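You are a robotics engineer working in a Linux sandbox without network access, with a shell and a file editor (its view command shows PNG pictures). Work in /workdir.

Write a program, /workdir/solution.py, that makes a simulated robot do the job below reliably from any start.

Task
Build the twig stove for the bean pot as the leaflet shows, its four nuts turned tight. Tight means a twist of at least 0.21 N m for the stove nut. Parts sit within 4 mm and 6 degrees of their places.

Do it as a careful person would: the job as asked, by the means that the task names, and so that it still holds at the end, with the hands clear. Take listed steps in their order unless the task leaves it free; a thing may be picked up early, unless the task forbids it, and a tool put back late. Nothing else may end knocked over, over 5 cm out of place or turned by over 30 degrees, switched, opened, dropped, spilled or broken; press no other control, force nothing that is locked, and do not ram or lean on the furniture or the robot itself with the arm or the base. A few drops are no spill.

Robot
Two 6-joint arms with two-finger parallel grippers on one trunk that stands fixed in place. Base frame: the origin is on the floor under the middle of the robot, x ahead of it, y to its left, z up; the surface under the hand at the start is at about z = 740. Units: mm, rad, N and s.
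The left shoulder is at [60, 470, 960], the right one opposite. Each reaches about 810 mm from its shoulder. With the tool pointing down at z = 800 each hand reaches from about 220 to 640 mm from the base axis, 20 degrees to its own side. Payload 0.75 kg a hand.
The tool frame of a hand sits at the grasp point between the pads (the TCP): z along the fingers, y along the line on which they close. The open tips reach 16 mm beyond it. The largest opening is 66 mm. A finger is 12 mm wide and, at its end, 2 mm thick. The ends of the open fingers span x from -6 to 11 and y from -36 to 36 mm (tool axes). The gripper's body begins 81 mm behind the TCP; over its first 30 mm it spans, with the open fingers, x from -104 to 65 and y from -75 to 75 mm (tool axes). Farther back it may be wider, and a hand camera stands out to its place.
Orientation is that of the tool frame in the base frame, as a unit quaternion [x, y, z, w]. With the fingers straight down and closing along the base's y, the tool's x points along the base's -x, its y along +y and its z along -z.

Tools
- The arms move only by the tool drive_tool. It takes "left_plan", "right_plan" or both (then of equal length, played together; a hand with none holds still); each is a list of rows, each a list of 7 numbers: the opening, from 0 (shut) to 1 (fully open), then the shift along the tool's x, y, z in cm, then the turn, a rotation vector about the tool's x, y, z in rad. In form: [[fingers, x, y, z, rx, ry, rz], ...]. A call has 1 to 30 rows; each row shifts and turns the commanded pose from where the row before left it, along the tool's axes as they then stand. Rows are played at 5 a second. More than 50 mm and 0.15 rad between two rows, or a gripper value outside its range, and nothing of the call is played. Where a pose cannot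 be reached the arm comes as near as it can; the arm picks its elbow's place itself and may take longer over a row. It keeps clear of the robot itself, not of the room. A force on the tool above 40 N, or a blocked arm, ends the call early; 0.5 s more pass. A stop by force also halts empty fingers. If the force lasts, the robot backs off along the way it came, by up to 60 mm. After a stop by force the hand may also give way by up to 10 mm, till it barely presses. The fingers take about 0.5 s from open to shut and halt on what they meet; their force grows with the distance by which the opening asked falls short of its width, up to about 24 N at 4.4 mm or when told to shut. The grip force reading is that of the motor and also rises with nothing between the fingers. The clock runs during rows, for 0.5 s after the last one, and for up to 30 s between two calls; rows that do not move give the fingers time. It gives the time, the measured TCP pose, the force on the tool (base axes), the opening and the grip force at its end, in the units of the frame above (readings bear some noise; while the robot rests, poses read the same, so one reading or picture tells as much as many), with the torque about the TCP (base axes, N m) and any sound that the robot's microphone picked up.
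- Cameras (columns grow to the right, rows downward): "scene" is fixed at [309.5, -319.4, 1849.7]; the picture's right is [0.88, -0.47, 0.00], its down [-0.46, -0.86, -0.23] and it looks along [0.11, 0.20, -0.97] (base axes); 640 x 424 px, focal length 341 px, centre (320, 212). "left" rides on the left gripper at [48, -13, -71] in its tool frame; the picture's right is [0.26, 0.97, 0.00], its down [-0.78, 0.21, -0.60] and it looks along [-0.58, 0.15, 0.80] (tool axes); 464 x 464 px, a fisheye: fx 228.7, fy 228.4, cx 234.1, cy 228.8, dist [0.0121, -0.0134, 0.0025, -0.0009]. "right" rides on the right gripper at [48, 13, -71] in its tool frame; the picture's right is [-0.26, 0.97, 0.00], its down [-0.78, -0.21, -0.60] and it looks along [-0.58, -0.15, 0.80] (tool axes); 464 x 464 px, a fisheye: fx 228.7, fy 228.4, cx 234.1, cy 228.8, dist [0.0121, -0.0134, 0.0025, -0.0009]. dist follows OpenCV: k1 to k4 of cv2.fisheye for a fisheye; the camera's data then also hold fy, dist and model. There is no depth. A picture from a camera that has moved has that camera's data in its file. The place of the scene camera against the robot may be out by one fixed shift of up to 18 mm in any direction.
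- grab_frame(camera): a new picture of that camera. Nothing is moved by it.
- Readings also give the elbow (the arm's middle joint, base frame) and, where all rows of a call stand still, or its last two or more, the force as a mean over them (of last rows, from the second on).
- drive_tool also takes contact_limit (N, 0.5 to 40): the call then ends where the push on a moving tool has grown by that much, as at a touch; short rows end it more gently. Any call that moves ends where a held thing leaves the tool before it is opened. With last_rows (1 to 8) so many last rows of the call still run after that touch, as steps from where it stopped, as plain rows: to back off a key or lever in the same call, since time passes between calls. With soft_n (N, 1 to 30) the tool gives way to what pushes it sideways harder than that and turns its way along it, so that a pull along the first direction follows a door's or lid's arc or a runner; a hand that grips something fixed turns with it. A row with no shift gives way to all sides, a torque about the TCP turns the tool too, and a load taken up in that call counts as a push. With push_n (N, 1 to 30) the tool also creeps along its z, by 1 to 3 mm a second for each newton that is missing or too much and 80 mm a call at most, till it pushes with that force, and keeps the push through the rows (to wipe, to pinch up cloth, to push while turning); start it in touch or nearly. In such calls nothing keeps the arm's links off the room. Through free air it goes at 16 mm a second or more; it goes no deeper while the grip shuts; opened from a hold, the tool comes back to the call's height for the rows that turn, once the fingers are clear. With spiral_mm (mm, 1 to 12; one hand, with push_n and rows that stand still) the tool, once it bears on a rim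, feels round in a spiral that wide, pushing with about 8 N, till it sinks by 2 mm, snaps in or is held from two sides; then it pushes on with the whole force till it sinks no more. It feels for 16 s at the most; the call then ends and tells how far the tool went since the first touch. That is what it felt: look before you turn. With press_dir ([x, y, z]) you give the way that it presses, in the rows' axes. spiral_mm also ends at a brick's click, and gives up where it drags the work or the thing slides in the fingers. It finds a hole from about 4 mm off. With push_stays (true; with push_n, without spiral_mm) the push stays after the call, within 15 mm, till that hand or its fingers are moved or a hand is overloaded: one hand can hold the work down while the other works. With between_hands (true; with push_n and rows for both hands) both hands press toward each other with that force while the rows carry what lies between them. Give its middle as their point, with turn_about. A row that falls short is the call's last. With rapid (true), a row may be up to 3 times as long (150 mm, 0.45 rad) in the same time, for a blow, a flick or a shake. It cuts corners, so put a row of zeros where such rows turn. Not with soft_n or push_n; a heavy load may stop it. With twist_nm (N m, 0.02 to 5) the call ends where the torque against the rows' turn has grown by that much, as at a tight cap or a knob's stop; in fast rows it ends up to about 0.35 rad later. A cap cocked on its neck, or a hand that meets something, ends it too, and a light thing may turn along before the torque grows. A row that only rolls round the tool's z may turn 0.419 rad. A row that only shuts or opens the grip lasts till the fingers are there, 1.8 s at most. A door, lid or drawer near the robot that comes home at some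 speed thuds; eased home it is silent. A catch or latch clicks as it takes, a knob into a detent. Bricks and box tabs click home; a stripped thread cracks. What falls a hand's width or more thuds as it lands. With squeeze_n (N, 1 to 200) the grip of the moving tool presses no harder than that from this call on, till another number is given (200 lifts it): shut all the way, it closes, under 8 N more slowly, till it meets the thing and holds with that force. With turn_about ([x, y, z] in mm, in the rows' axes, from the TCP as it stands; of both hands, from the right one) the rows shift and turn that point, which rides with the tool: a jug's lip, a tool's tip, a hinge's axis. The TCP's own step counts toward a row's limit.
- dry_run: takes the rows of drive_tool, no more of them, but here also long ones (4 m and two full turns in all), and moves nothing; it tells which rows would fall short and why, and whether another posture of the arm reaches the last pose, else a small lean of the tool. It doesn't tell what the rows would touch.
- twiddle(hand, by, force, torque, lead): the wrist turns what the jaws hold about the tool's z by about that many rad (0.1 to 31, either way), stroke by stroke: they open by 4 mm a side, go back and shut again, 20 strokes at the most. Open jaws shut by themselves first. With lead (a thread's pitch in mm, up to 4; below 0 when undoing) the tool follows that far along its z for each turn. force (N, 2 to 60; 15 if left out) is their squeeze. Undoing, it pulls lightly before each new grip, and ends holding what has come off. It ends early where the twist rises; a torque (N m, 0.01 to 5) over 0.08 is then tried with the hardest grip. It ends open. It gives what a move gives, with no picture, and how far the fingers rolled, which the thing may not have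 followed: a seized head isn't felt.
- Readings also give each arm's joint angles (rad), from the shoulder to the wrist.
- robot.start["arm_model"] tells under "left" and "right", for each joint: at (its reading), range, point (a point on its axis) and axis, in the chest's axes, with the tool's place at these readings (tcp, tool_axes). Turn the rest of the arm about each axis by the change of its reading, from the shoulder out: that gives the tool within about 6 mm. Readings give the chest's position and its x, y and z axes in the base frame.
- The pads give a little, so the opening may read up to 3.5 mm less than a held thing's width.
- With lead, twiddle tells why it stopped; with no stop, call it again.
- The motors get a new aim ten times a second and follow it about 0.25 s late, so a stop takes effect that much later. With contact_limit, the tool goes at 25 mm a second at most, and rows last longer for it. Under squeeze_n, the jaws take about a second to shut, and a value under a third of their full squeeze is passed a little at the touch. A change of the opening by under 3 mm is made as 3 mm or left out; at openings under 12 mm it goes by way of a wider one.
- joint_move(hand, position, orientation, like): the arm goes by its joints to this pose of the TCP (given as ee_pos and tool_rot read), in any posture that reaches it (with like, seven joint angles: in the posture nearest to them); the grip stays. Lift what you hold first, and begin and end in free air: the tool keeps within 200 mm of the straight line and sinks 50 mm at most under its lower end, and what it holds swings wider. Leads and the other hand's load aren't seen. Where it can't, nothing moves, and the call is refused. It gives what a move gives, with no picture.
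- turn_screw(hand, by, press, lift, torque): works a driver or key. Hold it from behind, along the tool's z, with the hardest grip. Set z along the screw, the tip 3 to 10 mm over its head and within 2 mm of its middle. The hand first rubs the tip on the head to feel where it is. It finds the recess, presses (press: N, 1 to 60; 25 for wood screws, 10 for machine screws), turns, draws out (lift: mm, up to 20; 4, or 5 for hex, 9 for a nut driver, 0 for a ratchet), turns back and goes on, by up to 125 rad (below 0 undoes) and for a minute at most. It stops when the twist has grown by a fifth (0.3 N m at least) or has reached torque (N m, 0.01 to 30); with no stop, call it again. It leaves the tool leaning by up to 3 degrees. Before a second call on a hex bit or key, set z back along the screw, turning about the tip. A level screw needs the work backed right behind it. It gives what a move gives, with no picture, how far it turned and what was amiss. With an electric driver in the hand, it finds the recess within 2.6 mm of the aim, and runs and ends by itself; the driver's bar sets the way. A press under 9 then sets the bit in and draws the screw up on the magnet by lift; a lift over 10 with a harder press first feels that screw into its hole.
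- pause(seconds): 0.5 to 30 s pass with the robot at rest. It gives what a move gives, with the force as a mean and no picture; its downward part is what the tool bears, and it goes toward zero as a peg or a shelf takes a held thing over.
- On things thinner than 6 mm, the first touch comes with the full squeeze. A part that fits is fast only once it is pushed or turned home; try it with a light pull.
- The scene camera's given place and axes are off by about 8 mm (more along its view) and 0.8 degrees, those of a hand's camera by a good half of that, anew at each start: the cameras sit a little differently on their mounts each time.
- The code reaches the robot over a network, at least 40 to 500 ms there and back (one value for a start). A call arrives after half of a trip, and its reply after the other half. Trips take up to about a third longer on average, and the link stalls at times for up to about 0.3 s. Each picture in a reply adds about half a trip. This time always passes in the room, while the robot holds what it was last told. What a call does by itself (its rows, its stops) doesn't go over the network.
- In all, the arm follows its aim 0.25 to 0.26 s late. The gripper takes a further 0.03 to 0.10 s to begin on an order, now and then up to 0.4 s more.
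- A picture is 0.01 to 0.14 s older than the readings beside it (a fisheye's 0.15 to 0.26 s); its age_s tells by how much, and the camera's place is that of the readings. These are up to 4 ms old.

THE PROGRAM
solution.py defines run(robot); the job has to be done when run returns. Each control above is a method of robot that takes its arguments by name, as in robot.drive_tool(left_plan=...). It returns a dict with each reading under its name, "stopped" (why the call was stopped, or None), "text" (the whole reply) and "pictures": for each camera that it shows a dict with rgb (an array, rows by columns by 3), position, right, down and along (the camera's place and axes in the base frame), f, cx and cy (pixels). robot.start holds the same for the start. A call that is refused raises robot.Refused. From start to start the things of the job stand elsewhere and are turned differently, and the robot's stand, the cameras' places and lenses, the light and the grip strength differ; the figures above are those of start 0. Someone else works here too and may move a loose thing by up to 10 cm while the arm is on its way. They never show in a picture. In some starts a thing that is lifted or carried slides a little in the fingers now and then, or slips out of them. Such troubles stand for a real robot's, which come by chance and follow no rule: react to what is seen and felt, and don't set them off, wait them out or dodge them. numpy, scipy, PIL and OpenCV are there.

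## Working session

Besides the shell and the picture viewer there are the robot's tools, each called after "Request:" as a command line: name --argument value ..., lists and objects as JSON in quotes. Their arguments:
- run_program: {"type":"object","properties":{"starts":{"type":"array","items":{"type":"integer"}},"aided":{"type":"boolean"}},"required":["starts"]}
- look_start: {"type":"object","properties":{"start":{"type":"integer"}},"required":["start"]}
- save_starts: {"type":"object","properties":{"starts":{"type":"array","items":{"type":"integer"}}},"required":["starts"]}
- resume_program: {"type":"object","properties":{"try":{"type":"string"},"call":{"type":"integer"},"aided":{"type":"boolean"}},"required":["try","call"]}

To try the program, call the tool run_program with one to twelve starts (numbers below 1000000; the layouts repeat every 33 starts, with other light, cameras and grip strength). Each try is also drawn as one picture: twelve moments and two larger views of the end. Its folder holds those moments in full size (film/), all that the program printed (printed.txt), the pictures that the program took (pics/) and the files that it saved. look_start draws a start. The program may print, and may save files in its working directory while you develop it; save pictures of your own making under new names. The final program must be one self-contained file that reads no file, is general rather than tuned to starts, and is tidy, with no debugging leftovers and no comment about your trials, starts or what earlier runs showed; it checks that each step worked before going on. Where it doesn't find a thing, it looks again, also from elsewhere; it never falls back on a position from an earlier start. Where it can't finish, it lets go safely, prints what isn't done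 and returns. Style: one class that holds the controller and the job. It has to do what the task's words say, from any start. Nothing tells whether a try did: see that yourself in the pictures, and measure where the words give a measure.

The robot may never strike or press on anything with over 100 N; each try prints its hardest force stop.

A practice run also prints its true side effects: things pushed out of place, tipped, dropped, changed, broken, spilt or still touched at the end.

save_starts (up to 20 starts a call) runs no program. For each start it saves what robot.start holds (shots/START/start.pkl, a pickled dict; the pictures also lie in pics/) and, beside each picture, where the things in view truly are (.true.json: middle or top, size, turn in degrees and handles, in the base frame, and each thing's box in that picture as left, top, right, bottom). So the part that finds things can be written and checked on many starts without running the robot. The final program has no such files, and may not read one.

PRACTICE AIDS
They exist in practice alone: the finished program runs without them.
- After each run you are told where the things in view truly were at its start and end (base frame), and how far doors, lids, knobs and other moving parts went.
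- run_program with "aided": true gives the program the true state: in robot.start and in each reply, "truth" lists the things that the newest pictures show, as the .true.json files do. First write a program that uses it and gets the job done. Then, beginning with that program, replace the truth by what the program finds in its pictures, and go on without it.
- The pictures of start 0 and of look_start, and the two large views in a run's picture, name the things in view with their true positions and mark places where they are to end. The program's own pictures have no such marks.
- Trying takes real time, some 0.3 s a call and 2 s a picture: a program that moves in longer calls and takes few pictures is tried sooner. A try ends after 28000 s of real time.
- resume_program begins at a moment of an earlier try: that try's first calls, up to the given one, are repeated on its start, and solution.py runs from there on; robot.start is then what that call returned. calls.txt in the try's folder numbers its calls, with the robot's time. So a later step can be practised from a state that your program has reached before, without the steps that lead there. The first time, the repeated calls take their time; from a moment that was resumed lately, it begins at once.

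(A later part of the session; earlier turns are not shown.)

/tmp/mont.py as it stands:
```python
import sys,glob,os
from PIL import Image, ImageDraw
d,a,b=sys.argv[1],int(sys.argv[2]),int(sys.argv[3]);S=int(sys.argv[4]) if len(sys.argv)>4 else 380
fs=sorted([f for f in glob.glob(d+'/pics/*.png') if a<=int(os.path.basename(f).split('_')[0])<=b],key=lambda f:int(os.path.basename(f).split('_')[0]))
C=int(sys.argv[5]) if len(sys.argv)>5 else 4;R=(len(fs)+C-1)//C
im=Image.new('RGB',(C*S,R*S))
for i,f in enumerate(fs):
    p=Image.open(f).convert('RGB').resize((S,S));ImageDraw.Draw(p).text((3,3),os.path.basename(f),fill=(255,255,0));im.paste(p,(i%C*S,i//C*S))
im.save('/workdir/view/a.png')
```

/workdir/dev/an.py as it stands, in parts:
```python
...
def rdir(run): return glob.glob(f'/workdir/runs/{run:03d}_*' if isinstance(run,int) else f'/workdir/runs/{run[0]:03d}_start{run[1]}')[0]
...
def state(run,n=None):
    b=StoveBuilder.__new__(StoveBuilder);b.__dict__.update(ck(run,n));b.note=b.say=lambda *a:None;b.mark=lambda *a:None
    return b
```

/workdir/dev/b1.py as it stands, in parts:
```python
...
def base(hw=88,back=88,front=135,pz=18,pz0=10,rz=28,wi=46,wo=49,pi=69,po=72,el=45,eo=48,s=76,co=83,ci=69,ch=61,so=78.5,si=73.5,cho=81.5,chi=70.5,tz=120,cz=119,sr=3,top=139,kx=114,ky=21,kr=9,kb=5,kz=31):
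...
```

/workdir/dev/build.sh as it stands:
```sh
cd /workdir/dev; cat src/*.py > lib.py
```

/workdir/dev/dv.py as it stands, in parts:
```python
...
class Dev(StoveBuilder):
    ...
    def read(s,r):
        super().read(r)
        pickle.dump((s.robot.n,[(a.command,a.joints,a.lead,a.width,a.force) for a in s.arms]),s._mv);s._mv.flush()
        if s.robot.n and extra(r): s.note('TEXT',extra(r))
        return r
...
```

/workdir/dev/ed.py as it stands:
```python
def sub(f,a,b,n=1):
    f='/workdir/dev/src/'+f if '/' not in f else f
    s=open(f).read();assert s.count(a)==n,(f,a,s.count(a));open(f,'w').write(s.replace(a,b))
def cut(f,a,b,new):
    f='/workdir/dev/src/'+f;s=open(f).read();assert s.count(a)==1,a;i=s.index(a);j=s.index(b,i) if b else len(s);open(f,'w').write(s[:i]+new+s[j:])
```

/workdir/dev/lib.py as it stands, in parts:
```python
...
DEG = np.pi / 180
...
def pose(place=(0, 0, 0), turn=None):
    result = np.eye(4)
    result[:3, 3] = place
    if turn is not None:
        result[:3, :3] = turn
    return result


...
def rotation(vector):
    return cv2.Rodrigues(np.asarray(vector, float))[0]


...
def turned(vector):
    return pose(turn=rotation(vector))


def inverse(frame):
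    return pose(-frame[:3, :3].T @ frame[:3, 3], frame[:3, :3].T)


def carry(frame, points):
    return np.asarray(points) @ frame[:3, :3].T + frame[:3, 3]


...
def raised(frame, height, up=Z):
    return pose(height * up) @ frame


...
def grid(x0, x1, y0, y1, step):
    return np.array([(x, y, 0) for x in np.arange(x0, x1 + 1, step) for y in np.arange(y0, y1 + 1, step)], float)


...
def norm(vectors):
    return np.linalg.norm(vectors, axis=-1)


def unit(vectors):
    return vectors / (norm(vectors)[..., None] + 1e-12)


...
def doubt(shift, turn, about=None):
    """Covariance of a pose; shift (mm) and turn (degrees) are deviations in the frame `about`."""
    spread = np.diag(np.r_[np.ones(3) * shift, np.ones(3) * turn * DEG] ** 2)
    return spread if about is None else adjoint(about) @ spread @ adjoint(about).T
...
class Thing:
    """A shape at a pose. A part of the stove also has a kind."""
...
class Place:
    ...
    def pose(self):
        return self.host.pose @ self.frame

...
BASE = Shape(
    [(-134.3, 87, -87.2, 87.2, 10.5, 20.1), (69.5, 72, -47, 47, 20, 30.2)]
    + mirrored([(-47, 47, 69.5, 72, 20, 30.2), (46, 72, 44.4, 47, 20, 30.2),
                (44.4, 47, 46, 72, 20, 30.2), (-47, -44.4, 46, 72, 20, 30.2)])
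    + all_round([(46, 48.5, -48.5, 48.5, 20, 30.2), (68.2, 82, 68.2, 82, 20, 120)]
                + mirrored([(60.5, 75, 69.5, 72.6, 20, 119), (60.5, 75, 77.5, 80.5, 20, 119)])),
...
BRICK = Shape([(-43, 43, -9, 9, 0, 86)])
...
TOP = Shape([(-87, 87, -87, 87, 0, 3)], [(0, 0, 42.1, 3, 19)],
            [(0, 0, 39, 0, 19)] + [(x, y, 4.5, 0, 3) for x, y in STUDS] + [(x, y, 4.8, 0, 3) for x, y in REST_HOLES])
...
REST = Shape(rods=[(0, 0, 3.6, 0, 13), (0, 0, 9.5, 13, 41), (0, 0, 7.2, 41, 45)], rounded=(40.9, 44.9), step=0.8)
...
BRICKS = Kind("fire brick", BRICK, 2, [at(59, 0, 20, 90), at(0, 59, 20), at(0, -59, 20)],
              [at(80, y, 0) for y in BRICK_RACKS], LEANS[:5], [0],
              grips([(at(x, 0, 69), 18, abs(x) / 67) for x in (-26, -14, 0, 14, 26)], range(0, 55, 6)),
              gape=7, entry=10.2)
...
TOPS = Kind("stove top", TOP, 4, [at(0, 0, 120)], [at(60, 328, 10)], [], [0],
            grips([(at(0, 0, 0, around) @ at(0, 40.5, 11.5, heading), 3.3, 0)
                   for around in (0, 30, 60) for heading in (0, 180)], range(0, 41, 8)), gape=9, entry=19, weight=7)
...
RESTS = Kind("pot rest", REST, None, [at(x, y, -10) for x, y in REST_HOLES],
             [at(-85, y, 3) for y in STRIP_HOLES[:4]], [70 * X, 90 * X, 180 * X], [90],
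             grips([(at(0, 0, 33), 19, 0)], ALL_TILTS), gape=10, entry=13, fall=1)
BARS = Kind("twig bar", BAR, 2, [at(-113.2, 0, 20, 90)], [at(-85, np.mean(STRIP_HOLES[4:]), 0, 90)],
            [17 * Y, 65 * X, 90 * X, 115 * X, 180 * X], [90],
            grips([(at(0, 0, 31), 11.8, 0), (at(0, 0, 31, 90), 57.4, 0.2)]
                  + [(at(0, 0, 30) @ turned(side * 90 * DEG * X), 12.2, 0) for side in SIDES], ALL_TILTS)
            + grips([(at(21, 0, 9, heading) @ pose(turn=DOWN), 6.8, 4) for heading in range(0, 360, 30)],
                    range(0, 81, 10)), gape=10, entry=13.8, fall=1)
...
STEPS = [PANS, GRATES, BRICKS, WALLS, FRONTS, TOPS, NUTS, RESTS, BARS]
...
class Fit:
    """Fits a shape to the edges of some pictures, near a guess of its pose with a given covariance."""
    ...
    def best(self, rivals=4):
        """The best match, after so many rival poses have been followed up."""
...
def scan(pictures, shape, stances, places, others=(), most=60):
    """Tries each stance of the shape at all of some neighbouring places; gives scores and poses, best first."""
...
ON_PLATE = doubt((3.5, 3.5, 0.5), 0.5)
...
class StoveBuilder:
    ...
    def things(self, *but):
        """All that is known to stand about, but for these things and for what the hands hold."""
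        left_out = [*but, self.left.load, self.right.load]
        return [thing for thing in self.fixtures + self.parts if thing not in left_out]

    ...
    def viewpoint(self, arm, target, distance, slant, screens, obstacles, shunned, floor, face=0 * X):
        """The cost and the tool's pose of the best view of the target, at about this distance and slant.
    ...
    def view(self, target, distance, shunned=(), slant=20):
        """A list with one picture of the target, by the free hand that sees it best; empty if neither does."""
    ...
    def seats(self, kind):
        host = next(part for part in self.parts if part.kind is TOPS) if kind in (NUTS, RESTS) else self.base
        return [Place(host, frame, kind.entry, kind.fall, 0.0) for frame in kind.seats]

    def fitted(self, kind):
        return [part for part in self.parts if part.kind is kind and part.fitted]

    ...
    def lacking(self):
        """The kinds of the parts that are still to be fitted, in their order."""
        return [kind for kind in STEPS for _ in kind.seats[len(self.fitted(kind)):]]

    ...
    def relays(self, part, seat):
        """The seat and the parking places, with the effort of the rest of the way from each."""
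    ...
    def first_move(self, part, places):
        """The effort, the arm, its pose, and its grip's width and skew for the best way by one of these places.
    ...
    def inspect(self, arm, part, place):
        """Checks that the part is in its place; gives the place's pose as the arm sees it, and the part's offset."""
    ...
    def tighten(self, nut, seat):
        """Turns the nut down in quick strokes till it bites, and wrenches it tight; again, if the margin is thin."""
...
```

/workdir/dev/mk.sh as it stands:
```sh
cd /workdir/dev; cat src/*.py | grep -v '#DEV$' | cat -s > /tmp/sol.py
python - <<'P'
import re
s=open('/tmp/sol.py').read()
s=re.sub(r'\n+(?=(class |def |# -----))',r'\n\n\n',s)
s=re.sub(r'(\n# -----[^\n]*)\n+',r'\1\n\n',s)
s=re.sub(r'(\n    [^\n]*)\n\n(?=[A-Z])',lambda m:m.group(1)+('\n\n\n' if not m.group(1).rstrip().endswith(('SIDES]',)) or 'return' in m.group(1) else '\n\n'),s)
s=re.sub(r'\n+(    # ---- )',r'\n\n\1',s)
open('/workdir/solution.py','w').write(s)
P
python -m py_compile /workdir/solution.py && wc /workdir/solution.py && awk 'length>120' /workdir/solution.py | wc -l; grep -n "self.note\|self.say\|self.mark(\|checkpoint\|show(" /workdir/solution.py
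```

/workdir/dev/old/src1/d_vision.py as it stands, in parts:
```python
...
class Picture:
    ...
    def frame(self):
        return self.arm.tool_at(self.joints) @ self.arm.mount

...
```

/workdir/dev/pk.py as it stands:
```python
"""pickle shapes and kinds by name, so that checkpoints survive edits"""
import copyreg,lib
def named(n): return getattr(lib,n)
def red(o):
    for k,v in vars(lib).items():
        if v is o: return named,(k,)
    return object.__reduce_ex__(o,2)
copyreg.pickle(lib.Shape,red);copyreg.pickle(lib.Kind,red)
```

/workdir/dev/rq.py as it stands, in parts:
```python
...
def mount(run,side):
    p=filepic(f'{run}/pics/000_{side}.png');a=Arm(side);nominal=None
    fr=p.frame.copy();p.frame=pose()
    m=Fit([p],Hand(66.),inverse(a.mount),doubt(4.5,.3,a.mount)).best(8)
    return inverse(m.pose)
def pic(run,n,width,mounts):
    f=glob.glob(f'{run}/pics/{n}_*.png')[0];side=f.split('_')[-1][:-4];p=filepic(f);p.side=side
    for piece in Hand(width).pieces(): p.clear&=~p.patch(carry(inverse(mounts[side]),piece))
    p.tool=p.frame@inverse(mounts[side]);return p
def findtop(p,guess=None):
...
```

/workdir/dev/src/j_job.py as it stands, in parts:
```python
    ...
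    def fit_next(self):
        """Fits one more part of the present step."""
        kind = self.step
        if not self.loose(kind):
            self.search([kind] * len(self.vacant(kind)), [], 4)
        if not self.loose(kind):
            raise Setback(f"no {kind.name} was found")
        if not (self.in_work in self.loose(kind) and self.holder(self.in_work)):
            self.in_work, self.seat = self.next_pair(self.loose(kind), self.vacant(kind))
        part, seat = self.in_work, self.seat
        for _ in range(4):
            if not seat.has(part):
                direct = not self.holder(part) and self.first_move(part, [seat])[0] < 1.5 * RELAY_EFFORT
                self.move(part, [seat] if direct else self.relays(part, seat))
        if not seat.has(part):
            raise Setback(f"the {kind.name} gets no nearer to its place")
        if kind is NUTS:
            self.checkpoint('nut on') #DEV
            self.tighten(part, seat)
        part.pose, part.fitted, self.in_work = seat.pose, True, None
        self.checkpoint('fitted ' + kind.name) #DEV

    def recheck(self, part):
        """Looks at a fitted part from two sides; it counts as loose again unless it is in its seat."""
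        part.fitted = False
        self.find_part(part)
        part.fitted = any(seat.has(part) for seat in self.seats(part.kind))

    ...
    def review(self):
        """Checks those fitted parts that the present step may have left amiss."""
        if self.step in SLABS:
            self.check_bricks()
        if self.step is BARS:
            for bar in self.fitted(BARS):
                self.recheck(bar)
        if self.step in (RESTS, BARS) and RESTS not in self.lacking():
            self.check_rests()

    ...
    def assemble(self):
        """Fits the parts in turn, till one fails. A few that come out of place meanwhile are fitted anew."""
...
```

```bash
cd /workdir/dev; cat > rq3.py <<'E'
from rq import *
def findbase(p):
    g=scan([p],BASE,[pose(turn=rotation(Z*a*DEG)) for a in range(-30,31,3)],grid(380,520,-100,100,5)+Z*752,most=200)[:5]
    return max((Fit([p],BASE,Fit([p],BASE,x,doubt(6,2.5,pose(carry(inverse(x),p.eye))),[]).best(6).pose,doubt(2,1),[]).best(3) for _,x in g),key=lambda m:m.share)
def findtop2(p):
    g=scan([p],TOP,[turned(Z*a*DEG) for a in range(-44,45,4)],grid(360,520,-130,100,4)+872*Z,most=150)[:5]
    return max((findtop(p,x) for _,x in g),key=lambda m:m.share)
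for r,ns in ((215,(1121,1126)),(216,(1025,1030,1052,1056,1083,1119,1122))):
    run=f'/workdir/runs/073_start{r}';mounts={s:mount(run,s) for s in ('left','right')}
    for n in ns:
        p=pic(run,n,66,mounts);t=findtop2(p);o=[]
        for s in RESTS.seats:
            m=Fit([p],REST,t.pose@s,ON_PLATE,[Thing(TOP,t.pose)]).best();o.append(f"{m.share:.2f}/{int(m.length)}/{norm((m.pose-t.pose@s)[:3,3]):.1f}")
        print(r,n,f'top {t.share:.2f} d={norm(p.eye-t.pose[:3,3]):.0f}',o)
run='/workdir/runs/073_start218';mounts={s:mount(run,s) for s in ('left','right')}
for n in (371,374,593,597,726,730):
    p=pic(run,n,66,mounts);b=findbase(p);o=[]
    for s in BRICKS.seats:
        f=b.pose@s;out=unit((f-b.pose)[:3,3]*[1,1,0]);axis=np.cross(Z,out)@f[:3,:3]
        ms=[Fit([p],BRICK,f@turned(a*DEG*axis),doubt(1.5,(2,.5,.5)),[Thing(BASE,b.pose)]).best() for a in (0,-18,17,25)]
        k=max(ms[1:],key=support)
        o.append(f"{ms[0].share:.2f}/{int(ms[0].length)} vs {k.share:.2f}@{np.arcsin(k.pose[:3,2]@out)/DEG:.0f}")
    print(n,f'base {b.share:.2f}',o)
E
python rq3.py; grep -h "brick [01]\.[0-9]* [0-9.]* [01]\." ../runs/06[36]*/*.txt | cut -c1-100 | head -48
```

```text
215 1121 top 0.57 d=268 ['0.87/62/0.6', '0.81/58/0.6', '0.78/54/5.2', '0.83/62/0.7']
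215 1126 top 0.47 d=268 ['0.71/68/0.8', '0.54/60/1.0', '0.71/74/6.2', '0.57/80/1.0']
216 1025 top 0.63 d=270 ['0.24/56/14.6', '0.80/62/0.8', '0.26/56/15.4', '0.91/54/0.9']
216 1030 top 0.62 d=268 ['0.25/72/6.1', '0.76/74/0.9', '0.22/66/13.0', '0.75/62/0.6']
216 1052 top 0.63 d=268 ['0.22/56/14.5', '0.79/60/0.3', '0.18/54/13.4', '0.96/50/0.7']
216 1056 top 0.64 d=269 ['0.34/68/14.7', '0.74/72/0.6', '0.21/64/13.2', '0.77/62/0.6']
216 1083 top 0.67 d=242 ['0.20/72/11.0', '0.82/74/0.5', '0.18/70/8.8', '0.73/66/0.6']
216 1119 top 0.63 d=268 ['0.19/60/10.0', '0.86/52/0.4', '0.17/56/15.1', '0.75/62/0.6']
216 1122 top 0.60 d=268 ['0.19/56/6.8', '0.89/74/0.5', '0.24/80/5.3', '0.79/68/0.6']
371 base 0.57 ['0.18/198 vs 0.64@-17', '0.53/226 vs 0.36@13', '0.29/267 vs 0.69@28']
374 base 0.56 ['0.51/256 vs 0.47@2', '0.25/234 vs 0.52@-27', '0.37/220 vs 0.73@27']
593 base 0.39 ['0.84/271 vs 0.46@-20', '0.77/244 vs 0.47@14', '0.72/231 vs 0.43@-22']
597 base 0.48 ['0.70/271 vs 0.44@35', '0.82/291 vs 0.59@11', '0.16/260 vs 0.25@-12']
726 base 0.38 ['0.83/275 vs 0.46@7', '0.79/240 vs 0.54@-13', '0.67/223 vs 0.49@19']
730 base 0.48 ['0.72/273 vs 0.46@32', '0.87/294 vs 0.58@10', '0.20/273 vs 0.18@-18']
[168 297] again fire brick 0.77 531.23 0.73 [ 0.5  0.4 -1.1  0.5  0.1 -0.7]
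[191 333] again fire brick 0.9 453.35 1.89 [ 0.2  1.9 -1.6  1.   0.2 -0.5]
[384 613] * brick 0.87 311.83 0.63 282.8 15.42
[384 613] * brick 0.96 276.92 0.4 295.47 19.02
[384 613] * brick 0.96 262.26 0.52 271.27 15.31
[449 768] * brick 0.95 322.64 0.54 360.69 23.03
[449 768] * brick 0.95 318.26 0.62 276.57 12.86
[449 768] * brick 0.93 248.09 0.55 274.05 14.09
[267 508] again fire brick 0.78 499.59 1.09 [-1.3  2.4 -1.   0.7  0.2 -0.1]
[293 551] again fire brick 0.89 444.05 0.57 [-1.5  1.3 -1.  -0.   0.2  0.4]
[492 840] * brick 0.76 313.75 0.38 289.04 15.3
[492 840] * brick 0.95 279.11 0.32 263.32 18.46
[492 840] * brick 0.94 291.02 0.52 302.6 23.7
[207 458] again fire brick 0.79 488.23 1.07 [ 0.5  0.6 -1.   0.1 -0.9 -0.5]
[234 502] again fire brick 0.73 467.37 1.58 [-1.4 -0.2 -1.2 -0.8  0.7 -0.4]
[455 878] * brick 0.94 321.99 0.52 315.29 20.43
[455 878] * brick 0.95 285.58 0.54 271.25 12.75
[455 878] * brick 0.87 304.28 0.51 346.5 25.54
[108 226] again fire brick 0.82 461.26 0.51 [ 0.8  0.7 -0.4  0.5 -0.5 -0.2]
[134 273] again fire brick 0.8 445.56 1.12 [-0.9  1.1 -1.1  0.5  0.6 -0.8]
[159 316] again fire brick 0.84 469.1 0.73 [ 0.4  2.1  0.6  0.6  0.2 -0.5]
[378 672] * brick 0.92 340.76 0.27 361.88 20.8
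[378 672] * brick 0.96 292.7 0.5 276.01 14.35
[378 672] * brick 0.91 325.35 0.54 321.27 19.02
[211 460] again fire brick 0.87 511.97 0.37 [-0.1 -0.3 -0.2  0.4 -0.2 -0.8]
[234 501] again fire brick 0.82 518.54 1.99 [ 3.3  0.7 -1.5  0.9 -0.3  0.2]
[253 535] again fire brick 0.75 514.89 1.63 [-1.  -0.3 -1.9  0.4 -0.7  0.3]
[257 547] again fire brick 0.53 566.51 1.71 [ 0.4 -1.6  2.  -0.5 -0.6 -0.3]
[286 612] again fire brick 0.79 434.16 1.11 [ 2.3 -1.  -0.1 -0.5 -0.8 -0.3]
[305 650] again fire brick 0.88 399.25 0.63 [ 2.5  1.   0.6  0.  -0.4  0.4]
[309 663] again fire brick 0.74 626.97 0.64 [-0.8  2.1 -0.3  0.3 -0.1 -1. ]
[592 1194] * brick 0.95 311.73 0.5 284.48 12.44
[592 1194] * brick 0.54 271.21 0.94 336.42 18.0
[606 1229] * brick 0.89 309.71 0.34 407.86 18.79
[606 1229] * brick 0.93 308.85 0.5 280.96 22.35
[606 1229] * brick 0.94 321.44 0.65 291.91 12.69
[107 210] again fire brick 0.9 481.94 1.65 [ 1.7  0.   0.1  0.2 -1.2 -0.3]
[131 243] again fire brick 0.91 464.97 0.78 [-0.9  1.2 -0.3  0.5  0.7 -0.4]
[384 617] * brick 0.95 270.4 0.38 313.77 18.67
[384 617] * brick 0.94 321.92 0.53 304.7 19.79
[384 617] * brick 0.97 306.9 0.76 262.36 13.01
[110 202] again fire brick 0.9 451.69 0.33 [ 1.2 -0.7  0.6 -0.2 -0.3 -0.4]
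[136 234] again fire brick 0.89 548.81 0.05 [-0.1  0.5  0.2 -0.1  0.1  0.2]
[159 268] again fire brick 0.89 453.66 0.76 [ 2.5 -0.4 -0.1 -0.3 -0.6 -0.4]
[352 542] * brick 0.91 318.33 0.57 394.51 22.16
[352 542] * brick 0.94 297.41 0.49 296.43 14.27
[352 542] * brick 0.93 300.36 0.56 274.02 12.71
[185 312] again fire brick 0.78 440.77 1.65 [ 0.7  1.1 -1.7  0.4 -0.8 -0.1]
```

```bash
cd /workdir/dev; cat dv.py | sed -n 1,70p; cat stub_drop.py | head -40; grep -n "fitted\|front" ../runs/066_start132/printed.txt | head -30
```

```text
"""development wrapper: logging, checkpoints"""
import os
os.environ['OPENBLAS_NUM_THREADS']='1'
import pickle,time,sys,traceback
import numpy as np
np.set_printoptions(precision=2,suppress=True,linewidth=200)
from lib import *
import pk
class Tap:
    def __init__(s,robot): s._r=robot;s.start=robot.start;s.Refused=robot.Refused;s.n=0;s.last=robot.start;s.truth=robot.start.get('truth');s.f=open('replies.pkl','wb');s.data=None
    def __getattr__(s,k):
        def call(**kw):
            s.n+=1;r=getattr(s._r,k)(**kw)
            if 'left_ee_pos' in r: s.last=r
            if r.get('truth'): s.truth=r['truth']
            if k=='grab_frame': s.data=list(r['pictures'].values())[0]
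            pickle.dump((s.n,k,kw,{a:b for a,b in r.items() if a!='pictures'}),s.f);s.f.flush()
            return r
        return call
def extra(r):
    return ' / '.join(l for l in r['text'].split('\n') if not l.startswith(('time:','chest','left_','right_')) and 'joints allow' not in l)
class Dev(StoveBuilder):
    def __init__(s,robot):
        s._log=open('log.txt','w');s._np=0;os.makedirs('looks',exist_ok=True);s._mv=open('moves.pkl','wb');s._mk=open('marks.pkl','wb')
        super().__init__(Tap(robot))
    def note(s,*a):
        print('[%d %.0f]'%(s.robot.n,s.robot.last['time']),*[round(float(x),2) if isinstance(x,(float,np.floating)) else x for x in a],file=s._log,flush=True)
        if a[0]=='SETBACK':
            s._sb=getattr(s,'_sb',0)+1
            if s._sb>s.MOST: raise SystemExit('too many setbacks')
    MOST=7
    def say(s,*a): s.note('*',*a)
    def keep(s,p):
        p.n=s.robot.n
        pickle.dump(dict(data=s.robot.data,side=p.arm.side,joints=p.joints,width=p.arm.width,errors=p.arm.errors,mount=p.arm.mount,truth=s.robot.truth),open('looks/%04d.pkl'%s.robot.n,'wb'))
    def mark(s,p,shape,m):
        pickle.dump((p.n,shape,inverse(p.frame)@m.pose,m.share),s._mk);s._mk.flush()
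    def read(s,r):
        super().read(r)
        pickle.dump((s.robot.n,[(a.command,a.joints,a.lead,a.width,a.force) for a in s.arms]),s._mv);s._mv.flush()
        if s.robot.n and extra(r): s.note('TEXT',extra(r))
        return r
    def checkpoint(s,name):
        pickle.dump({k:v for k,v in s.__dict__.items() if k[0]!='_' and k!='robot'},open('ck_%d.pkl'%s.robot.n,'wb'));s.note('CHECKPOINT',name)
    def restore(s,path):
        s.__dict__.update(pickle.load(open('/workdir/runs/'+path,'rb')));s.robot.n=int(path.split('_')[-1][:-4]);s.read(s.robot.start)
        for a in s.arms:
            if not hasattr(a,'target'): a.target=a.joints;a.trim=np.zeros(3);a.lead=np.zeros(6)

    def go_on(s,upto=None):
        todo=[k for k in STEPS[:upto] for _ in range(len(k.seats)-sum(p.fitted for p in s.parts if p.kind is k))]
        print([k.name for k in s.assemble(todo)]);s.persist(s.finish,4)
import sys,time
sys.path.insert(0,'/workdir/dev')
from dv import *
import lib
lib.print=lambda *a:None
class Drop(Dev):
    MOST=40
    def put(s,arm,places):
        part=arm.load
        if part.kind in SLABS and not getattr(part,'dropped',0) and (part.kind is not BRICKS or s.random.random()<.5):
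            part.dropped=1
            place,fold=s.best_place(arm,places)
            tool=place.over(place.pose,place.entry+14)@fold@inverse(arm.hold)
            legs=s.route(arm,arm.solve(arm.leaned(tool)),s.things())
            path=np.vstack([s.pace(arm,leg,st) for leg,st in zip(legs,(30,42,25)) if len(leg)>1])
            k=int(s.random.integers(4,12));s.play(arm,path[:k]);s.set_fingers(arm,arm.width+8);arm.load=None
            s.checkpoint('dropped')
            raise Setback('TEST DROP')
        part.dropped=1
        super().put(arm,places)
def run(robot):
    try:
        b=Drop(robot);b.get_bearings();b.random=np.random.default_rng(int(b.base.pose[0,3]*100))
        print([k.name for k in b.assemble([BRICKS]*3+[WALLS]*3+[FRONTS])])
    except SystemExit as x: print(x)
```

```bash
cd /workdir/dev; python - <<'E'
from ed import sub
sub('j_job.py','''        if self.step is BARS:
            for bar in self.fitted(BARS):
                self.recheck(bar)
''','')
sub('j_job.py','''            self.tighten(part, seat)
''','''            self.tighten(part, seat)
        if kind is BARS:
            for picture in self.view(part.middle, 150, [(arm.tool @ arm.mount)[:3, 3] for arm in self.arms], 35):
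                self.inspect(picture.arm, part, seat)
''')
sub('j_job.py','''        """Fits one more part of the present step."""
''','''        """Fits one more part of the present step. The twig bar is seen from two sides, as one view may deceive."""
''')
sub('j_job.py','''        """Checks those fitted parts that the present step may have left amiss."""''','''        """Checks the parts that the present step may have pushed out of place."""''')
s=open('dv.py').read()
s=s.replace("""        todo=[k for k in STEPS[:upto] for _ in range(len(k.seats)-sum(p.fitted for p in s.parts if p.kind is k))]
        print([k.name for k in s.assemble(todo)]);""","        s.assemble();print([k.name for k in s.lacking()]);")
open('dv.py','w').write(s)
E
sh build.sh; python - <<'E'
from an import *
import re,time
for st in (132,137,149,151,152,155):
    r=(66,st);L=open(rdir(r)+'/log.txt').read()
    ns=[int(x) for x in re.findall(r'\[(\d+) \d+\] CHECKPOINT fitted fire brick',L)]
    nb=re.findall(r'\[(\d+) \d+\] CHECKPOINT fitted twig bar',L)
    o=[]
    for k in range(3):
        b=state(r,ns[2])
        for a in b.arms: a.refused=[]
        brick=b.fitted(BRICKS)[k];out=unit((brick.pose-b.base.pose)[:3,3]*[1,1,0]);axis=np.cross(Z,out)@brick.pose[:3,:3]
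        seat=min(b.seats(BRICKS),key=lambda s:norm((s.pose-brick.pose)[:3,3]))
        brick.pose=raised(brick.pose@turned(24*DEG*axis),2);brick.fitted=False;b.step=BRICKS;b.setbacks=0
        e,arm,tool,w,skew=b.first_move(brick,[seat])
        e2=b.first_move(brick,b.relays(brick,seat))
        o.append((seat.frame[:2,3].tolist(),round(e,1),arm.side,round(skew.angle/DEG),round(e2[0],1),round(e2[4].angle/DEG),len(b.lacking())))
    print(st,o)
    if nb:
        b=state(r,int(nb[0]))
        for a in b.arms: a.refused=[]
        bar,=b.fitted(BARS);eyes=[(a.tool@a.mount)[:3,3] for a in b.arms];top,=b.fitted(TOPS)
        for a in b.arms:
            c,t=b.viewpoint(a,bar.middle,150,35*DEG,b.things(),b.things(),eyes,830)
            c2,t2=b.viewpoint(a,top.middle,200,8*DEG,b.things(),b.things(),[],830)
            print('   bar view',a.side,round(c,1),t is not None and ((t@a.mount)[:3,3]-bar.middle).round(),[(e-bar.middle).round() for e in eyes if norm(e-bar.middle)<250],'top view',round(c2,1))
E
```

```text
132 [([59.0, 0.0], np.float64(3.2), 'right', -20, np.float64(3.2), -20, 15), ([0.0, 59.0], np.float64(1.6), 'left', 20, np.float64(1.6), 20, 15), ([0.0, -59.0], np.float64(1.3), 'right', -20, np.float64(1.3), -20, 15)]
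   bar view left 15.8 [-83.  28. 122.] [array([ 24.,  -3., 131.])] top view 5.8
   bar view right 15.7 [-75. -41. 123.] [array([ 24.,  -3., 131.])] top view 4.8
137 [([59.0, 0.0], np.float64(3.4), 'right', -20, np.float64(3.4), -20, 15), ([0.0, 59.0], np.float64(1.6), 'left', 20, np.float64(1.6), 20, 15), ([0.0, -59.0], np.float64(1.3), 'right', -20, np.float64(1.3), -20, 15)]
   bar view left 17.5 [-27.  84. 122.] [array([-65.,  10., 116.])] top view 5.7
   bar view right 17.1 [ -82. -105.  132.] [array([-65.,  10., 116.])] top view 4.7
149 [([59.0, 0.0], np.float64(6.3), 'left', -30, np.float64(6.3), -30, 15), ([0.0, -59.0], np.float64(1.3), 'right', -20, np.float64(1.3), -20, 15), ([0.0, 59.0], np.float64(1.3), 'left', 20, np.float64(1.3), 20, 15)]
   bar view left 16.8 [-18.  76. 128.] [array([-90.,   4.,  59.])] top view 5.5
   bar view right 15.8 [-28. -84. 121.] [array([-90.,   4.,  59.])] top view 5.2
151 [([59.0, 0.0], np.float64(2.2), 'right', -20, np.float64(2.2), -20, 15), ([0.0, 59.0], np.float64(1.6), 'left', 20, np.float64(1.6), 20, 15), ([0.0, -59.0], np.float64(1.3), 'right', -20, np.float64(1.3), -20, 15)]
152 [([59.0, 0.0], np.float64(6.8), 'left', -30, np.float64(6.8), -30, 15), ([0.0, -59.0], np.float64(1.3), 'right', -20, np.float64(1.3), -20, 15), ([0.0, 59.0], np.float64(1.3), 'left', 20, np.float64(1.3), 20, 15)]
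   bar view left 15.8 [-104.   17.  106.] [array([ 18.,  -9., 133.])] top view 5.7
   bar view right 15.6 [-28. -83. 122.] [array([ 18.,  -9., 133.])] top view 5.0
155 [([0.0, 59.0], np.float64(1.6), 'left', 20, np.float64(1.6), 20, 15), ([59.0, 0.0], np.float64(3.7), 'right', -30, np.float64(3.7), -30, 15), ([0.0, -59.0], np.float64(1.3), 'right', -20, np.float64(1.3), -20, 15)]
   bar view left 17.8 [ 13.  38. 144.] [array([-70.,  17., 118.])] top view 5.6
   bar view right 17.0 [-94. -95. 131.] [array([-70.,  17., 118.])] top view 4.7
```

```bash
cd /workdir/dev; python - <<'E'
from ed import sub
sub('j_job.py','''            for picture in self.view(part.middle, 150, [(arm.tool @ arm.mount)[:3, 3] for arm in self.arms], 35):
''','''            eyes = [carry(arm.tool, arm.mount[:3, 3]) for arm in self.arms]
            for picture in self.view(carry(seat.pose, 40 * Z), 150, eyes, 35):
''')
E
sh build.sh; sh mk.sh; cd ..; python -m pyflakes solution.py 2>/dev/null; awk 'length>120' solution.py | wc -l; python -c "import solution"; diff dev/old/solution_073.py solution.py; cp solution.py dev/old/solution_074.py
```

```text
  2474  16568 134399 /workdir/solution.py
0
0
1373a1374
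> ON_PLATE = doubt((3.5, 3.5, 0.5), 0.5)
1627c1628
<         self.search([kind for kind in STEPS for _ in kind.seats], pictures, 2)
---
>         self.search(self.lacking(), pictures, 2)
1806a1808,1810
>     def fitted(self, kind):
>         return [part for part in self.parts if part.kind is kind and part.fitted]
> 
1808,1809c1812,1816
<         fitted = [part for part in self.parts if part.kind is kind and part.fitted]
<         return [seat for seat in self.seats(kind) if not any(map(seat.has, fitted))]
---
>         return [seat for seat in self.seats(kind) if not any(map(seat.has, self.fitted(kind)))]
> 
>     def lacking(self):
>         """The kinds of the parts that are still to be fitted, in their order."""
>         return [kind for kind in STEPS for _ in kind.seats[len(self.fitted(kind)):]]
1973c1980,1981
<         match = Fit([picture], part.shape, frame @ pose(play * Z), spread, screens).best()
---
>         match = Fit([picture], part.shape, frame @ pose(play * Z), ON_PLATE if part.kind is RESTS else spread,
>                     screens).best()
2068c2076,2079
<         """Brings the load down into its place: first a little way in, and if it got there, all the way."""
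---
>         """Brings the load down into its place: first a little way in, and if it got there, all the way.
> 
>         A pot rest is set right down on its shoulder, as it may bounce aside if it drops the last bit.
>         """
2085a2097,2098
>                 if arm.load.kind is RESTS and place.entry and height > place.fall - 0.5:
>                     self.settle(arm, place.over(tool, place.fall - 1.5), arm.hold[:3, 3], (9, 9, 1), tries=3)
2129c2142,2143
<             self.inspect(arm, part, place)
---
>             _, offset = self.inspect(arm, part, place)
>             part.pose = place.pose @ pose(offset * (part.kind is RESTS))
2327c2341
<         """Fits one more part of the present step."""
---
>         """Fits one more part of the present step. The twig bar is seen from two sides, as one view may deceive."""
2343a2358,2361
>         if kind is BARS:
>             eyes = [carry(arm.tool, arm.mount[:3, 3]) for arm in self.arms]
>             for picture in self.view(carry(seat.pose, 40 * Z), 150, eyes, 35):
>                 self.inspect(picture.arm, part, seat)
2346,2347c2364,2371
<     def right_bricks(self):
<         """Looks into the stove before it is closed, and pushes back a brick that has come to lean inward."""
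---
>     def recheck(self, part):
>         """Looks at a fitted part from two sides; it counts as loose again unless it is in its seat."""
>         part.fitted = False
>         self.find_part(part)
>         part.fitted = any(seat.has(part) for seat in self.seats(part.kind))
> 
>     def check_bricks(self):
>         """Looks into the stove. A brick that leans inward is pushed back; one that leans outward counts as loose."""
2349c2373
<         for brick in [part for part in self.parts if part.kind is BRICKS]:
---
>         for brick in self.fitted(BRICKS):
2351,2354c2375,2380
<             tipped = brick.pose @ turned(18 * DEG * np.cross(outward, Z) @ brick.pose[:3, :3])
<             plumb, askew = (Fit(pictures, BRICK, guess, doubt(1.5, (2, 0.5, 0.5)), self.things(brick)).best()
<                             for guess in (brick.pose, tipped))
<             if askew.share > max(plumb.share + 0.08, 0.6) and askew.pose[:3, 2] @ outward < -0.15:
---
>             axis, spread = np.cross(Z, outward) @ brick.pose[:3, :3], doubt(1.5, (2, 0.5, 0.5))
>             plumb, *tipped = (Fit(pictures, BRICK, brick.pose @ turned(angle * DEG * axis), spread,
>                                   self.things(brick)).best() for angle in (0, -18, 17, 25))
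>             askew = max(tipped, key=support)
>             lean = (askew.pose[:3, 2] @ outward) * (askew.share > max(plumb.share + 0.08, 0.6))
>             if lean < -0.15:
2356a2383,2404
>             if lean > 0.15 and self.step is not FRONTS:
>                 brick.pose, brick.fitted = askew.pose, False
>             elif plumb.share < 0.4:
>                 self.recheck(brick)
> 
>     def check_rests(self):
>         """Looks down on the top; a pot rest that has left its hole counts as loose."""
>         top, = self.fitted(TOPS)
>         pictures = [self.steady(picture, top) for picture in self.view(top.middle, 200, (), 8)]
>         for rest in self.fitted(RESTS):
>             match = Fit(pictures, REST, rest.pose, ON_PLATE, self.things(rest)).best()
>             if match.share < 0.45:
>                 self.recheck(rest)
>             elif norm((match.pose - rest.pose)[:3, 3]) > 3.8:
>                 rest.pose, rest.fitted = match.pose, False
> 
>     def review(self):
>         """Checks the parts that the present step may have pushed out of place."""
>         if self.step in SLABS:
>             self.check_bricks()
>         if self.step in (RESTS, BARS) and RESTS not in self.lacking():
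>             self.check_rests()
2400,2411c2448,2455
<     def build(self):
<         """Does the whole job, and prints how it ended."""
<         undone = [kind for kind in STEPS for _ in kind.seats]
<         if self.persist(self.get_bearings, 3):
<             undone = self.assemble(undone)
<         self.persist(self.finish, 4)
<         print(f"Not fitted: {', '.join(kind.name for kind in undone)}." if undone else "The stove is built.")
< 
<     def assemble(self, kinds):
<         """Fits such parts in turn, till one fails; gives the kinds of those that are left."""
<         for index, self.step in enumerate(kinds):
<             if self.step in (PANS, BRICKS) and len(self.vacant(BRICKS)) == 3:
---
>     def assemble(self):
>         """Fits the parts in turn, till one fails. A few that come out of place meanwhile are fitted anew."""
>         reviewed = len(self.lacking()) + 5
>         for count in itertools.count():
>             if not self.lacking():
>                 return
>             self.step = self.lacking()[0]
>             if self.step in (PANS, BRICKS) and not self.fitted(BRICKS) and count < 3:
2415,2416d2458
<             if self.step is TOPS and not self.persist(self.right_bricks, 5):
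<                 print("Not sure to be upright: a fire brick.")
2418,2419c2460,2470
<                 return kinds[index:]
<         return []
---
>                 return
>             if count >= reviewed or not self.persist(self.review, 5):
>                 print(f"Not checked a second time: the {self.step.name}.")
> 
>     def build(self):
>         """Does the whole job, and prints how it ended."""
>         if self.persist(self.get_bearings, 3):
>             self.assemble()
>         self.persist(self.finish, 4)
>         undone = ", ".join(kind.name for kind in self.lacking())
>         print(f"Not fitted: {undone}." if undone else "The stove is built.")
```

Request:
run_program --starts '[220,221,222,223]'

```text
start 220: the program ran to its end; ended at 1806 s after 991 calls; force stops 1, the hardest at 40 N; side effects: none; picture: runs/074_start220/film.png
truly, at the start (base frame, mm): stove base middle [462.0, -169.0, 821.0], turned -88.0 degrees; ash pan middle [514.0, -2.0, 763.0], turned -88.0 degrees; fire grate middle [278.0, -130.0, 762.0], turned -163.0 degrees; fire brick middle [511.0, -298.0, 795.0], turned 2.0 degrees; fire brick middle [512.0, -346.0, 795.0], turned 2.0 degrees; fire brick middle [514.0, -394.0, 795.0], turned 2.0 degrees; stove wall middle [516.0, -561.0, 801.0], turned 2.0 degrees; stove wall middle [514.0, -521.0, 801.0], turned 2.0 degrees; stove wall middle [513.0, -481.0, 801.0], turned 2.0 degrees; stove front middle [511.0, -441.0, 801.0], turned 2.0 degrees; stove top middle [473.0, 159.0, 771.0], turned -88.0 degrees; pot rest middle [315.0, -266.0, 774.0], turned 156.0 degrees; pot rest middle [301.0, -534.0, 774.0], turned 150.0 degrees; pot rest middle [604.0, -303.0, 762.0], turned -15.0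 degrees; pot rest middle [302.0, -335.0, 774.0], turned -81.0 degrees; twig bar middle [305.0, -433.0, 770.0], turned -124.0 degrees
truly, at the end (base frame, mm): stove base middle [403.0, -62.0, 821.0], turned -125.0 degrees; ash pan middle [423.0, -75.0, 783.0], turned 145.0 degrees; fire grate middle [423.0, -76.0, 801.0], turned 55.0 degrees; fire brick middle [456.0, -28.0, 815.0], turned -35.0 degrees; fire brick middle [470.0, -109.0, 815.0], turned 55.0 degrees; fire brick middle [389.0, -124.0, 815.0], turned 145.0 degrees; stove wall middle [379.0, -136.0, 821.0], turned 145.0 degrees; stove wall middle [483.0, -119.0, 821.0], turned 55.0 degrees; stove wall middle [466.0, -14.0, 821.0], turned 145.0 degrees; stove front middle [361.0, -33.0, 821.0], turned 55.0 degrees; stove top middle [422.0, -76.0, 881.0], turned -125.0 degrees; pot rest middle [472.0, -111.0, 884.0], turned -5.0 degrees; pot rest middle [457.0, -26.0, 884.0], turned -64.0 degrees; pot rest middle [386.0, -126.0, 884.0], turned -104.0 degrees; pot rest middle [371.0, -41.0, 884.0], turned 52.0 degrees; twig bar middle [330.0, -11.0, 790.0], turned 55.0 degrees
Setback: the stove nut has moved
Setback: stopped in row 5 (right hand): the arm was blocked; the commanded pose is now the measured one
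Setback: stopped in row 6 (left hand): the force on the tool passed its limit at 40 N (the readings are from after the stop); the commanded pose is now the measured one
A nut is tight at 0.32 N m.
A nut is tight at 0.35 N m.
A nut is tight at 0.33 N m.
A nut is tight at 0.33 N m.
The stove is built.

start 221: the program ran to its end; ended at 2447 s after 1195 calls; force stops 0; side effects: none; picture: runs/074_start221/film.png
truly, at the start (base frame, mm): stove base middle [519.0, -58.0, 821.0], turned -90.0 degrees; ash pan middle [577.0, 107.0, 763.0], turned -90.0 degrees; fire grate middle [452.0, 107.0, 766.0], turned -90.0 degrees; fire brick middle [562.0, -188.0, 795.0], turned 0.0 degrees; fire brick middle [562.0, -236.0, 795.0], turned 0.0 degrees; fire brick middle [562.0, -284.0, 795.0], turned 0.0 degrees; stove wall middle [557.0, -451.0, 801.0], turned 0.0 degrees; stove wall middle [557.0, -411.0, 801.0], turned 0.0 degrees; stove wall middle [557.0, -371.0, 801.0], turned 0.0 degrees; stove front middle [557.0, -331.0, 801.0], turned 0.0 degrees; stove top middle [542.0, 270.0, 771.0], turned -90.0 degrees; pot rest middle [451.0, -236.0, 774.0], turned 63.0 degrees; pot rest middle [356.0, -80.0, 774.0], turned -135.0 degrees; pot rest middle [350.0, -14.0, 774.0], turned 110.0 degrees; pot rest middle [429.0, -283.0, 774.0], turned -4.0 degrees; twig bar middle [342.0, -401.0, 770.0], turned 41.0 degrees
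truly, at the end (base frame, mm): stove base middle [433.0, -47.0, 821.0], turned -89.0 degrees; ash pan middle [456.0, -46.0, 783.0], turned -89.0 degrees; fire grate middle [458.0, -47.0, 801.0], turned -89.0 degrees; fire brick middle [455.0, 12.0, 815.0], turned 1.0 degrees; fire brick middle [516.0, -44.0, 815.0], turned 92.0 degrees; fire brick middle [458.0, -105.0, 815.0], turned -179.0 degrees; stove wall middle [454.0, 29.0, 821.0], turned 1.0 degrees; stove wall middle [459.0, -121.0, 821.0], turned -178.0 degrees; stove front middle [380.0, -47.0, 821.0], turned -89.0 degrees; stove top middle [457.0, -46.0, 881.0], turned -88.0 degrees; pot rest middle [455.0, 15.0, 884.0], turned -116.0 degrees; pot rest middle [397.0, -48.0, 884.0], turned 96.0 degrees; pot rest middle [460.0, -106.0, 884.0], turned 122.0 degrees; pot rest middle [518.0, -45.0, 884.0], turned 148.0 degrees; twig bar middle [344.0, -49.0, 790.0], turned -89.0 degrees; stove nut middle [529.0, 31.0, 882.0], turned -111.0 degrees
Setback: stopped in row 5 (right hand): the arm was blocked; the commanded pose is now the measured one
Setback: stopped in row 5 (right hand): the arm was blocked; the commanded pose is now the measured one
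Setback: stopped in row 4 (right hand): the arm was blocked; the commanded pose is now the measured one
Setback: stopped in row 7 (right hand): the arm was blocked; the commanded pose is now the measured one
Setback: stopped in row 1 (left hand): the arm was blocked; the commanded pose is now the measured one
Setback: the ash pan can't be put down as it is held
A nut is tight at 0.44 N m.
A nut is tight at 0.40 N m.
A nut is tight at 0.42 N m.
A nut is tight at 0.38 N m.
The stove is built.

start 222: the program ran to its end; ended at 2542 s after 1314 calls; force stops 1, the hardest at 44 N; side effects: none; picture: runs/074_start222/film.png
truly, at the start (base frame, mm): stove base middle [419.0, -95.0, 821.0], turned -90.0 degrees; ash pan middle [478.0, 70.0, 763.0], turned -90.0 degrees; fire grate middle [353.0, 70.0, 766.0], turned -90.0 degrees; fire brick middle [463.0, -225.0, 795.0], turned 0.0 degrees; fire brick middle [463.0, -273.0, 795.0], turned 0.0 degrees; fire brick middle [463.0, -321.0, 795.0], turned 0.0 degrees; stove wall middle [459.0, -488.0, 801.0], turned 0.0 degrees; stove wall middle [459.0, -448.0, 801.0], turned 0.0 degrees; stove wall middle [459.0, -408.0, 801.0], turned 0.0 degrees; stove front middle [458.0, -368.0, 801.0], turned 0.0 degrees; stove top middle [442.0, 233.0, 771.0], turned -90.0 degrees; pot rest middle [263.0, -155.0, 774.0], turned -165.0 degrees; pot rest middle [252.0, -422.0, 774.0], turned 135.0 degrees; pot rest middle [210.0, -196.0, 762.0], turned 43.0 degrees; pot rest middle [380.0, -563.0, 762.0], turned -13.0 degrees; twig bar middle [341.0, -347.0, 770.0], turned -107.0 degrees
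truly, at the end (base frame, mm): stove base middle [377.0, -90.0, 821.0], turned -88.0 degrees; ash pan middle [400.0, -90.0, 783.0], turned -178.0 degrees; fire grate middle [400.0, -90.0, 801.0], turned -88.0 degrees; fire brick middle [402.0, -147.0, 815.0], turned -178.0 degrees; fire brick middle [459.0, -88.0, 815.0], turned 91.0 degrees; fire brick middle [398.0, -31.0, 815.0], turned -178.0 degrees; stove wall middle [403.0, -163.0, 821.0], turned 2.0 degrees; stove wall middle [397.0, -15.0, 821.0], turned -178.0 degrees; stove wall middle [475.0, -86.0, 821.0], turned -88.0 degrees; stove front middle [326.0, -92.0, 821.0], turned 92.0 degrees; stove top middle [402.0, -101.0, 881.0], turned 55.0 degrees; pot rest middle [299.0, -280.0, 777.0], turned 162.0 degrees; pot rest middle [251.0, -422.0, 774.0], turned 135.0 degrees; pot rest middle [210.0, -196.0, 762.0], turned 43.0 degrees; pot rest middle [380.0, -563.0, 762.0], turned -13.0 degrees; twig bar middle [341.0, -347.0, 770.0], turned -107.0 degrees
Setback: stopped in row 4 (right hand): the arm was blocked; the commanded pose is now the measured one
Setback: stopped in row 5 (right hand): the arm was blocked; the commanded pose is now the measured one
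Setback: the ash pan can't be put down as it is held
Setback: the stove top has slid in the fingers
Setback: stopped in row 7 (left hand): the held thing left the tool; the commanded pose is now the measured one
Setback: no stove top was found
Setback: no stove top was found
Setback: the stove top is not where it was
Setback: stopped in row 7 (right hand): the arm was blocked (hand on something outside); the commanded pose is now the measured one
Setback: no stove top was found
Setback: stopped in row 10 (right hand): the force on the tool passed its limit at 44 N (the readings are from after the stop); the commanded pose is now the measured one
Setback: the stove was not found again
Setback: the stove was not found again
Setback: the stove was not found again
Setback: the stove was not found again
Setback: stopped in row 8 (right hand): the arm was blocked (hand on something outside); the commanded pose is now the measured one
Setback: no stove top was found
Not fitted: stove top, stove nut, stove nut, stove nut, stove nut, pot rest, pot rest, pot rest, pot rest, twig bar.

start 223: the program ran to its end; ended at 1847 s after 934 calls; force stops 0; side effects: none; picture: runs/074_start223/film.png
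truly, at the start (base frame, mm): stove base middle [458.0, -53.0, 821.0], turned -90.0 degrees; ash pan middle [545.0, 109.0, 763.0], turned 0.0 degrees; fire grate middle [390.0, 111.0, 766.0], turned -90.0 degrees; fire brick middle [502.0, -183.0, 795.0], turned 0.0 degrees; fire brick middle [502.0, -231.0, 795.0], turned 0.0 degrees; fire brick middle [503.0, -279.0, 795.0], turned 0.0 degrees; stove wall middle [499.0, -446.0, 801.0], turned 0.0 degrees; stove wall middle [498.0, -406.0, 801.0], turned 0.0 degrees; stove wall middle [498.0, -366.0, 801.0], turned 0.0 degrees; stove front middle [498.0, -326.0, 801.0], turned 0.0 degrees; stove top middle [479.0, 275.0, 771.0], turned -90.0 degrees; pot rest middle [408.0, -419.0, 774.0], turned -11.0 degrees; pot rest middle [254.0, -326.0, 762.0], turned -179.0 degrees; pot rest middle [313.0, -438.0, 774.0], turned 47.0 degrees; pot rest middle [402.0, -249.0, 762.0], turned 103.0 degrees; twig bar middle [296.0, -286.0, 770.0], turned 92.0 degrees
truly, at the end (base frame, mm): stove base middle [420.0, -46.0, 821.0], turned -88.0 degrees; ash pan middle [443.0, -47.0, 783.0], turned 2.0 degrees; fire grate middle [443.0, -47.0, 801.0], turned -89.0 degrees; fire brick middle [503.0, -43.0, 815.0], turned 92.0 degrees; fire brick middle [443.0, 13.0, 815.0], turned -178.0 degrees; fire brick middle [446.0, -103.0, 815.0], turned 2.0 degrees; stove wall middle [445.0, -121.0, 821.0], turned -178.0 degrees; stove front middle [368.0, -48.0, 821.0], turned 92.0 degrees; stove top middle [444.0, -44.0, 881.0], turned -88.0 degrees; pot rest middle [446.0, -105.0, 884.0], turned 97.0 degrees; pot rest middle [505.0, -43.0, 884.0], turned -17.0 degrees; pot rest middle [441.0, 16.0, 884.0], turned -167.0 degrees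; pot rest middle [382.0, -46.0, 884.0], turned 41.0 degrees; twig bar middle [330.0, -49.0, 790.0], turned -89.0 degrees; stove nut middle [517.0, 32.0, 882.0], turned 139.0 degrees; stove nut middle [371.0, -123.0, 882.0], turned 130.0 degrees
Setback: stopped in row 6 (right hand): the arm was blocked; the commanded pose is now the measured one
A nut is tight at 0.49 N m.
A nut is tight at 0.51 N m.
A nut is tight at 0.54 N m.
A nut is tight at 0.50 N m.
The stove is built.
```

```bash
cd /workdir; ls runs/074_start222/pics | grep png | sort -n | awk -F_ '{print $1}' | tr '\n' ' ' | cut -c1-2000; python /tmp/mont.py /workdir/runs/074_start222 560 760 250 8
```

```text
000 000 000 003 007 010 014 017 022 025 029 034 038 042 045 049 053 056 060 064 071 077 082 085 090 093 098 104 108 113 121 126 130 134 151 154 158 176 181 184 190 198 200 204 208 212 221 224 228 235 238 243 250 253 257 263 266 272 277 282 285 292 295 298 303 308 312 316 323 326 329 332 339 343 346 352 355 359 363 370 376 380 391 396 399 404 407 412 418 424 434 440 443 447 451 458 464 469 480 487 490 494 498 507 512 517 528 534 537 541 545 551 556 561 570 575 582 587 595 606 609 613 616 620 624 627 631 634 637 641 645 649 653 657 660 663 668 671 674 677 681 684 688 692 695 698 701 706 709 712 715 718 723 726 729 733 737 740 743 746 750 753 757 760 765 769 773 778 781 784 787 791 797 801 804 809 812 817 820 824 827 832 835 839 843 847 850 853 857 860 864 868 873 876 879 885 890 894 898 901 905 910 913 916 920 924 930 933 936 939 942 947 950 953 956 959 963 966 969 972 976 980 984 987 990 995 998 1002 1005 1010 1013 1017 1020 1023 1027 1030 1036 1039 1042 1045 1048 1052 1055 1059 1062 1066 1069 1072 1076 1080 1084 1087 1090 1093 1097 1105 1109 1112 1116 1119 1123 1126 1129 1132 1135 1139 1142 1146 1150 1154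 1157 1161 1164 1167 1171 1174 1177 1180 1188 1192 1195 1199 1202 1206 1209 1219 1222 1228 1231 1237 1242 1249 1253 1259 1263 1266 1270 1273 1277 1281 1284 1287 1290 1293 1301 1306 1309 1313 1316 1319 1323 1326 1329 1332 1335 1339 1343 1347 1351 1354 1358 1363 1366 1369 1373 1377 1381 
```

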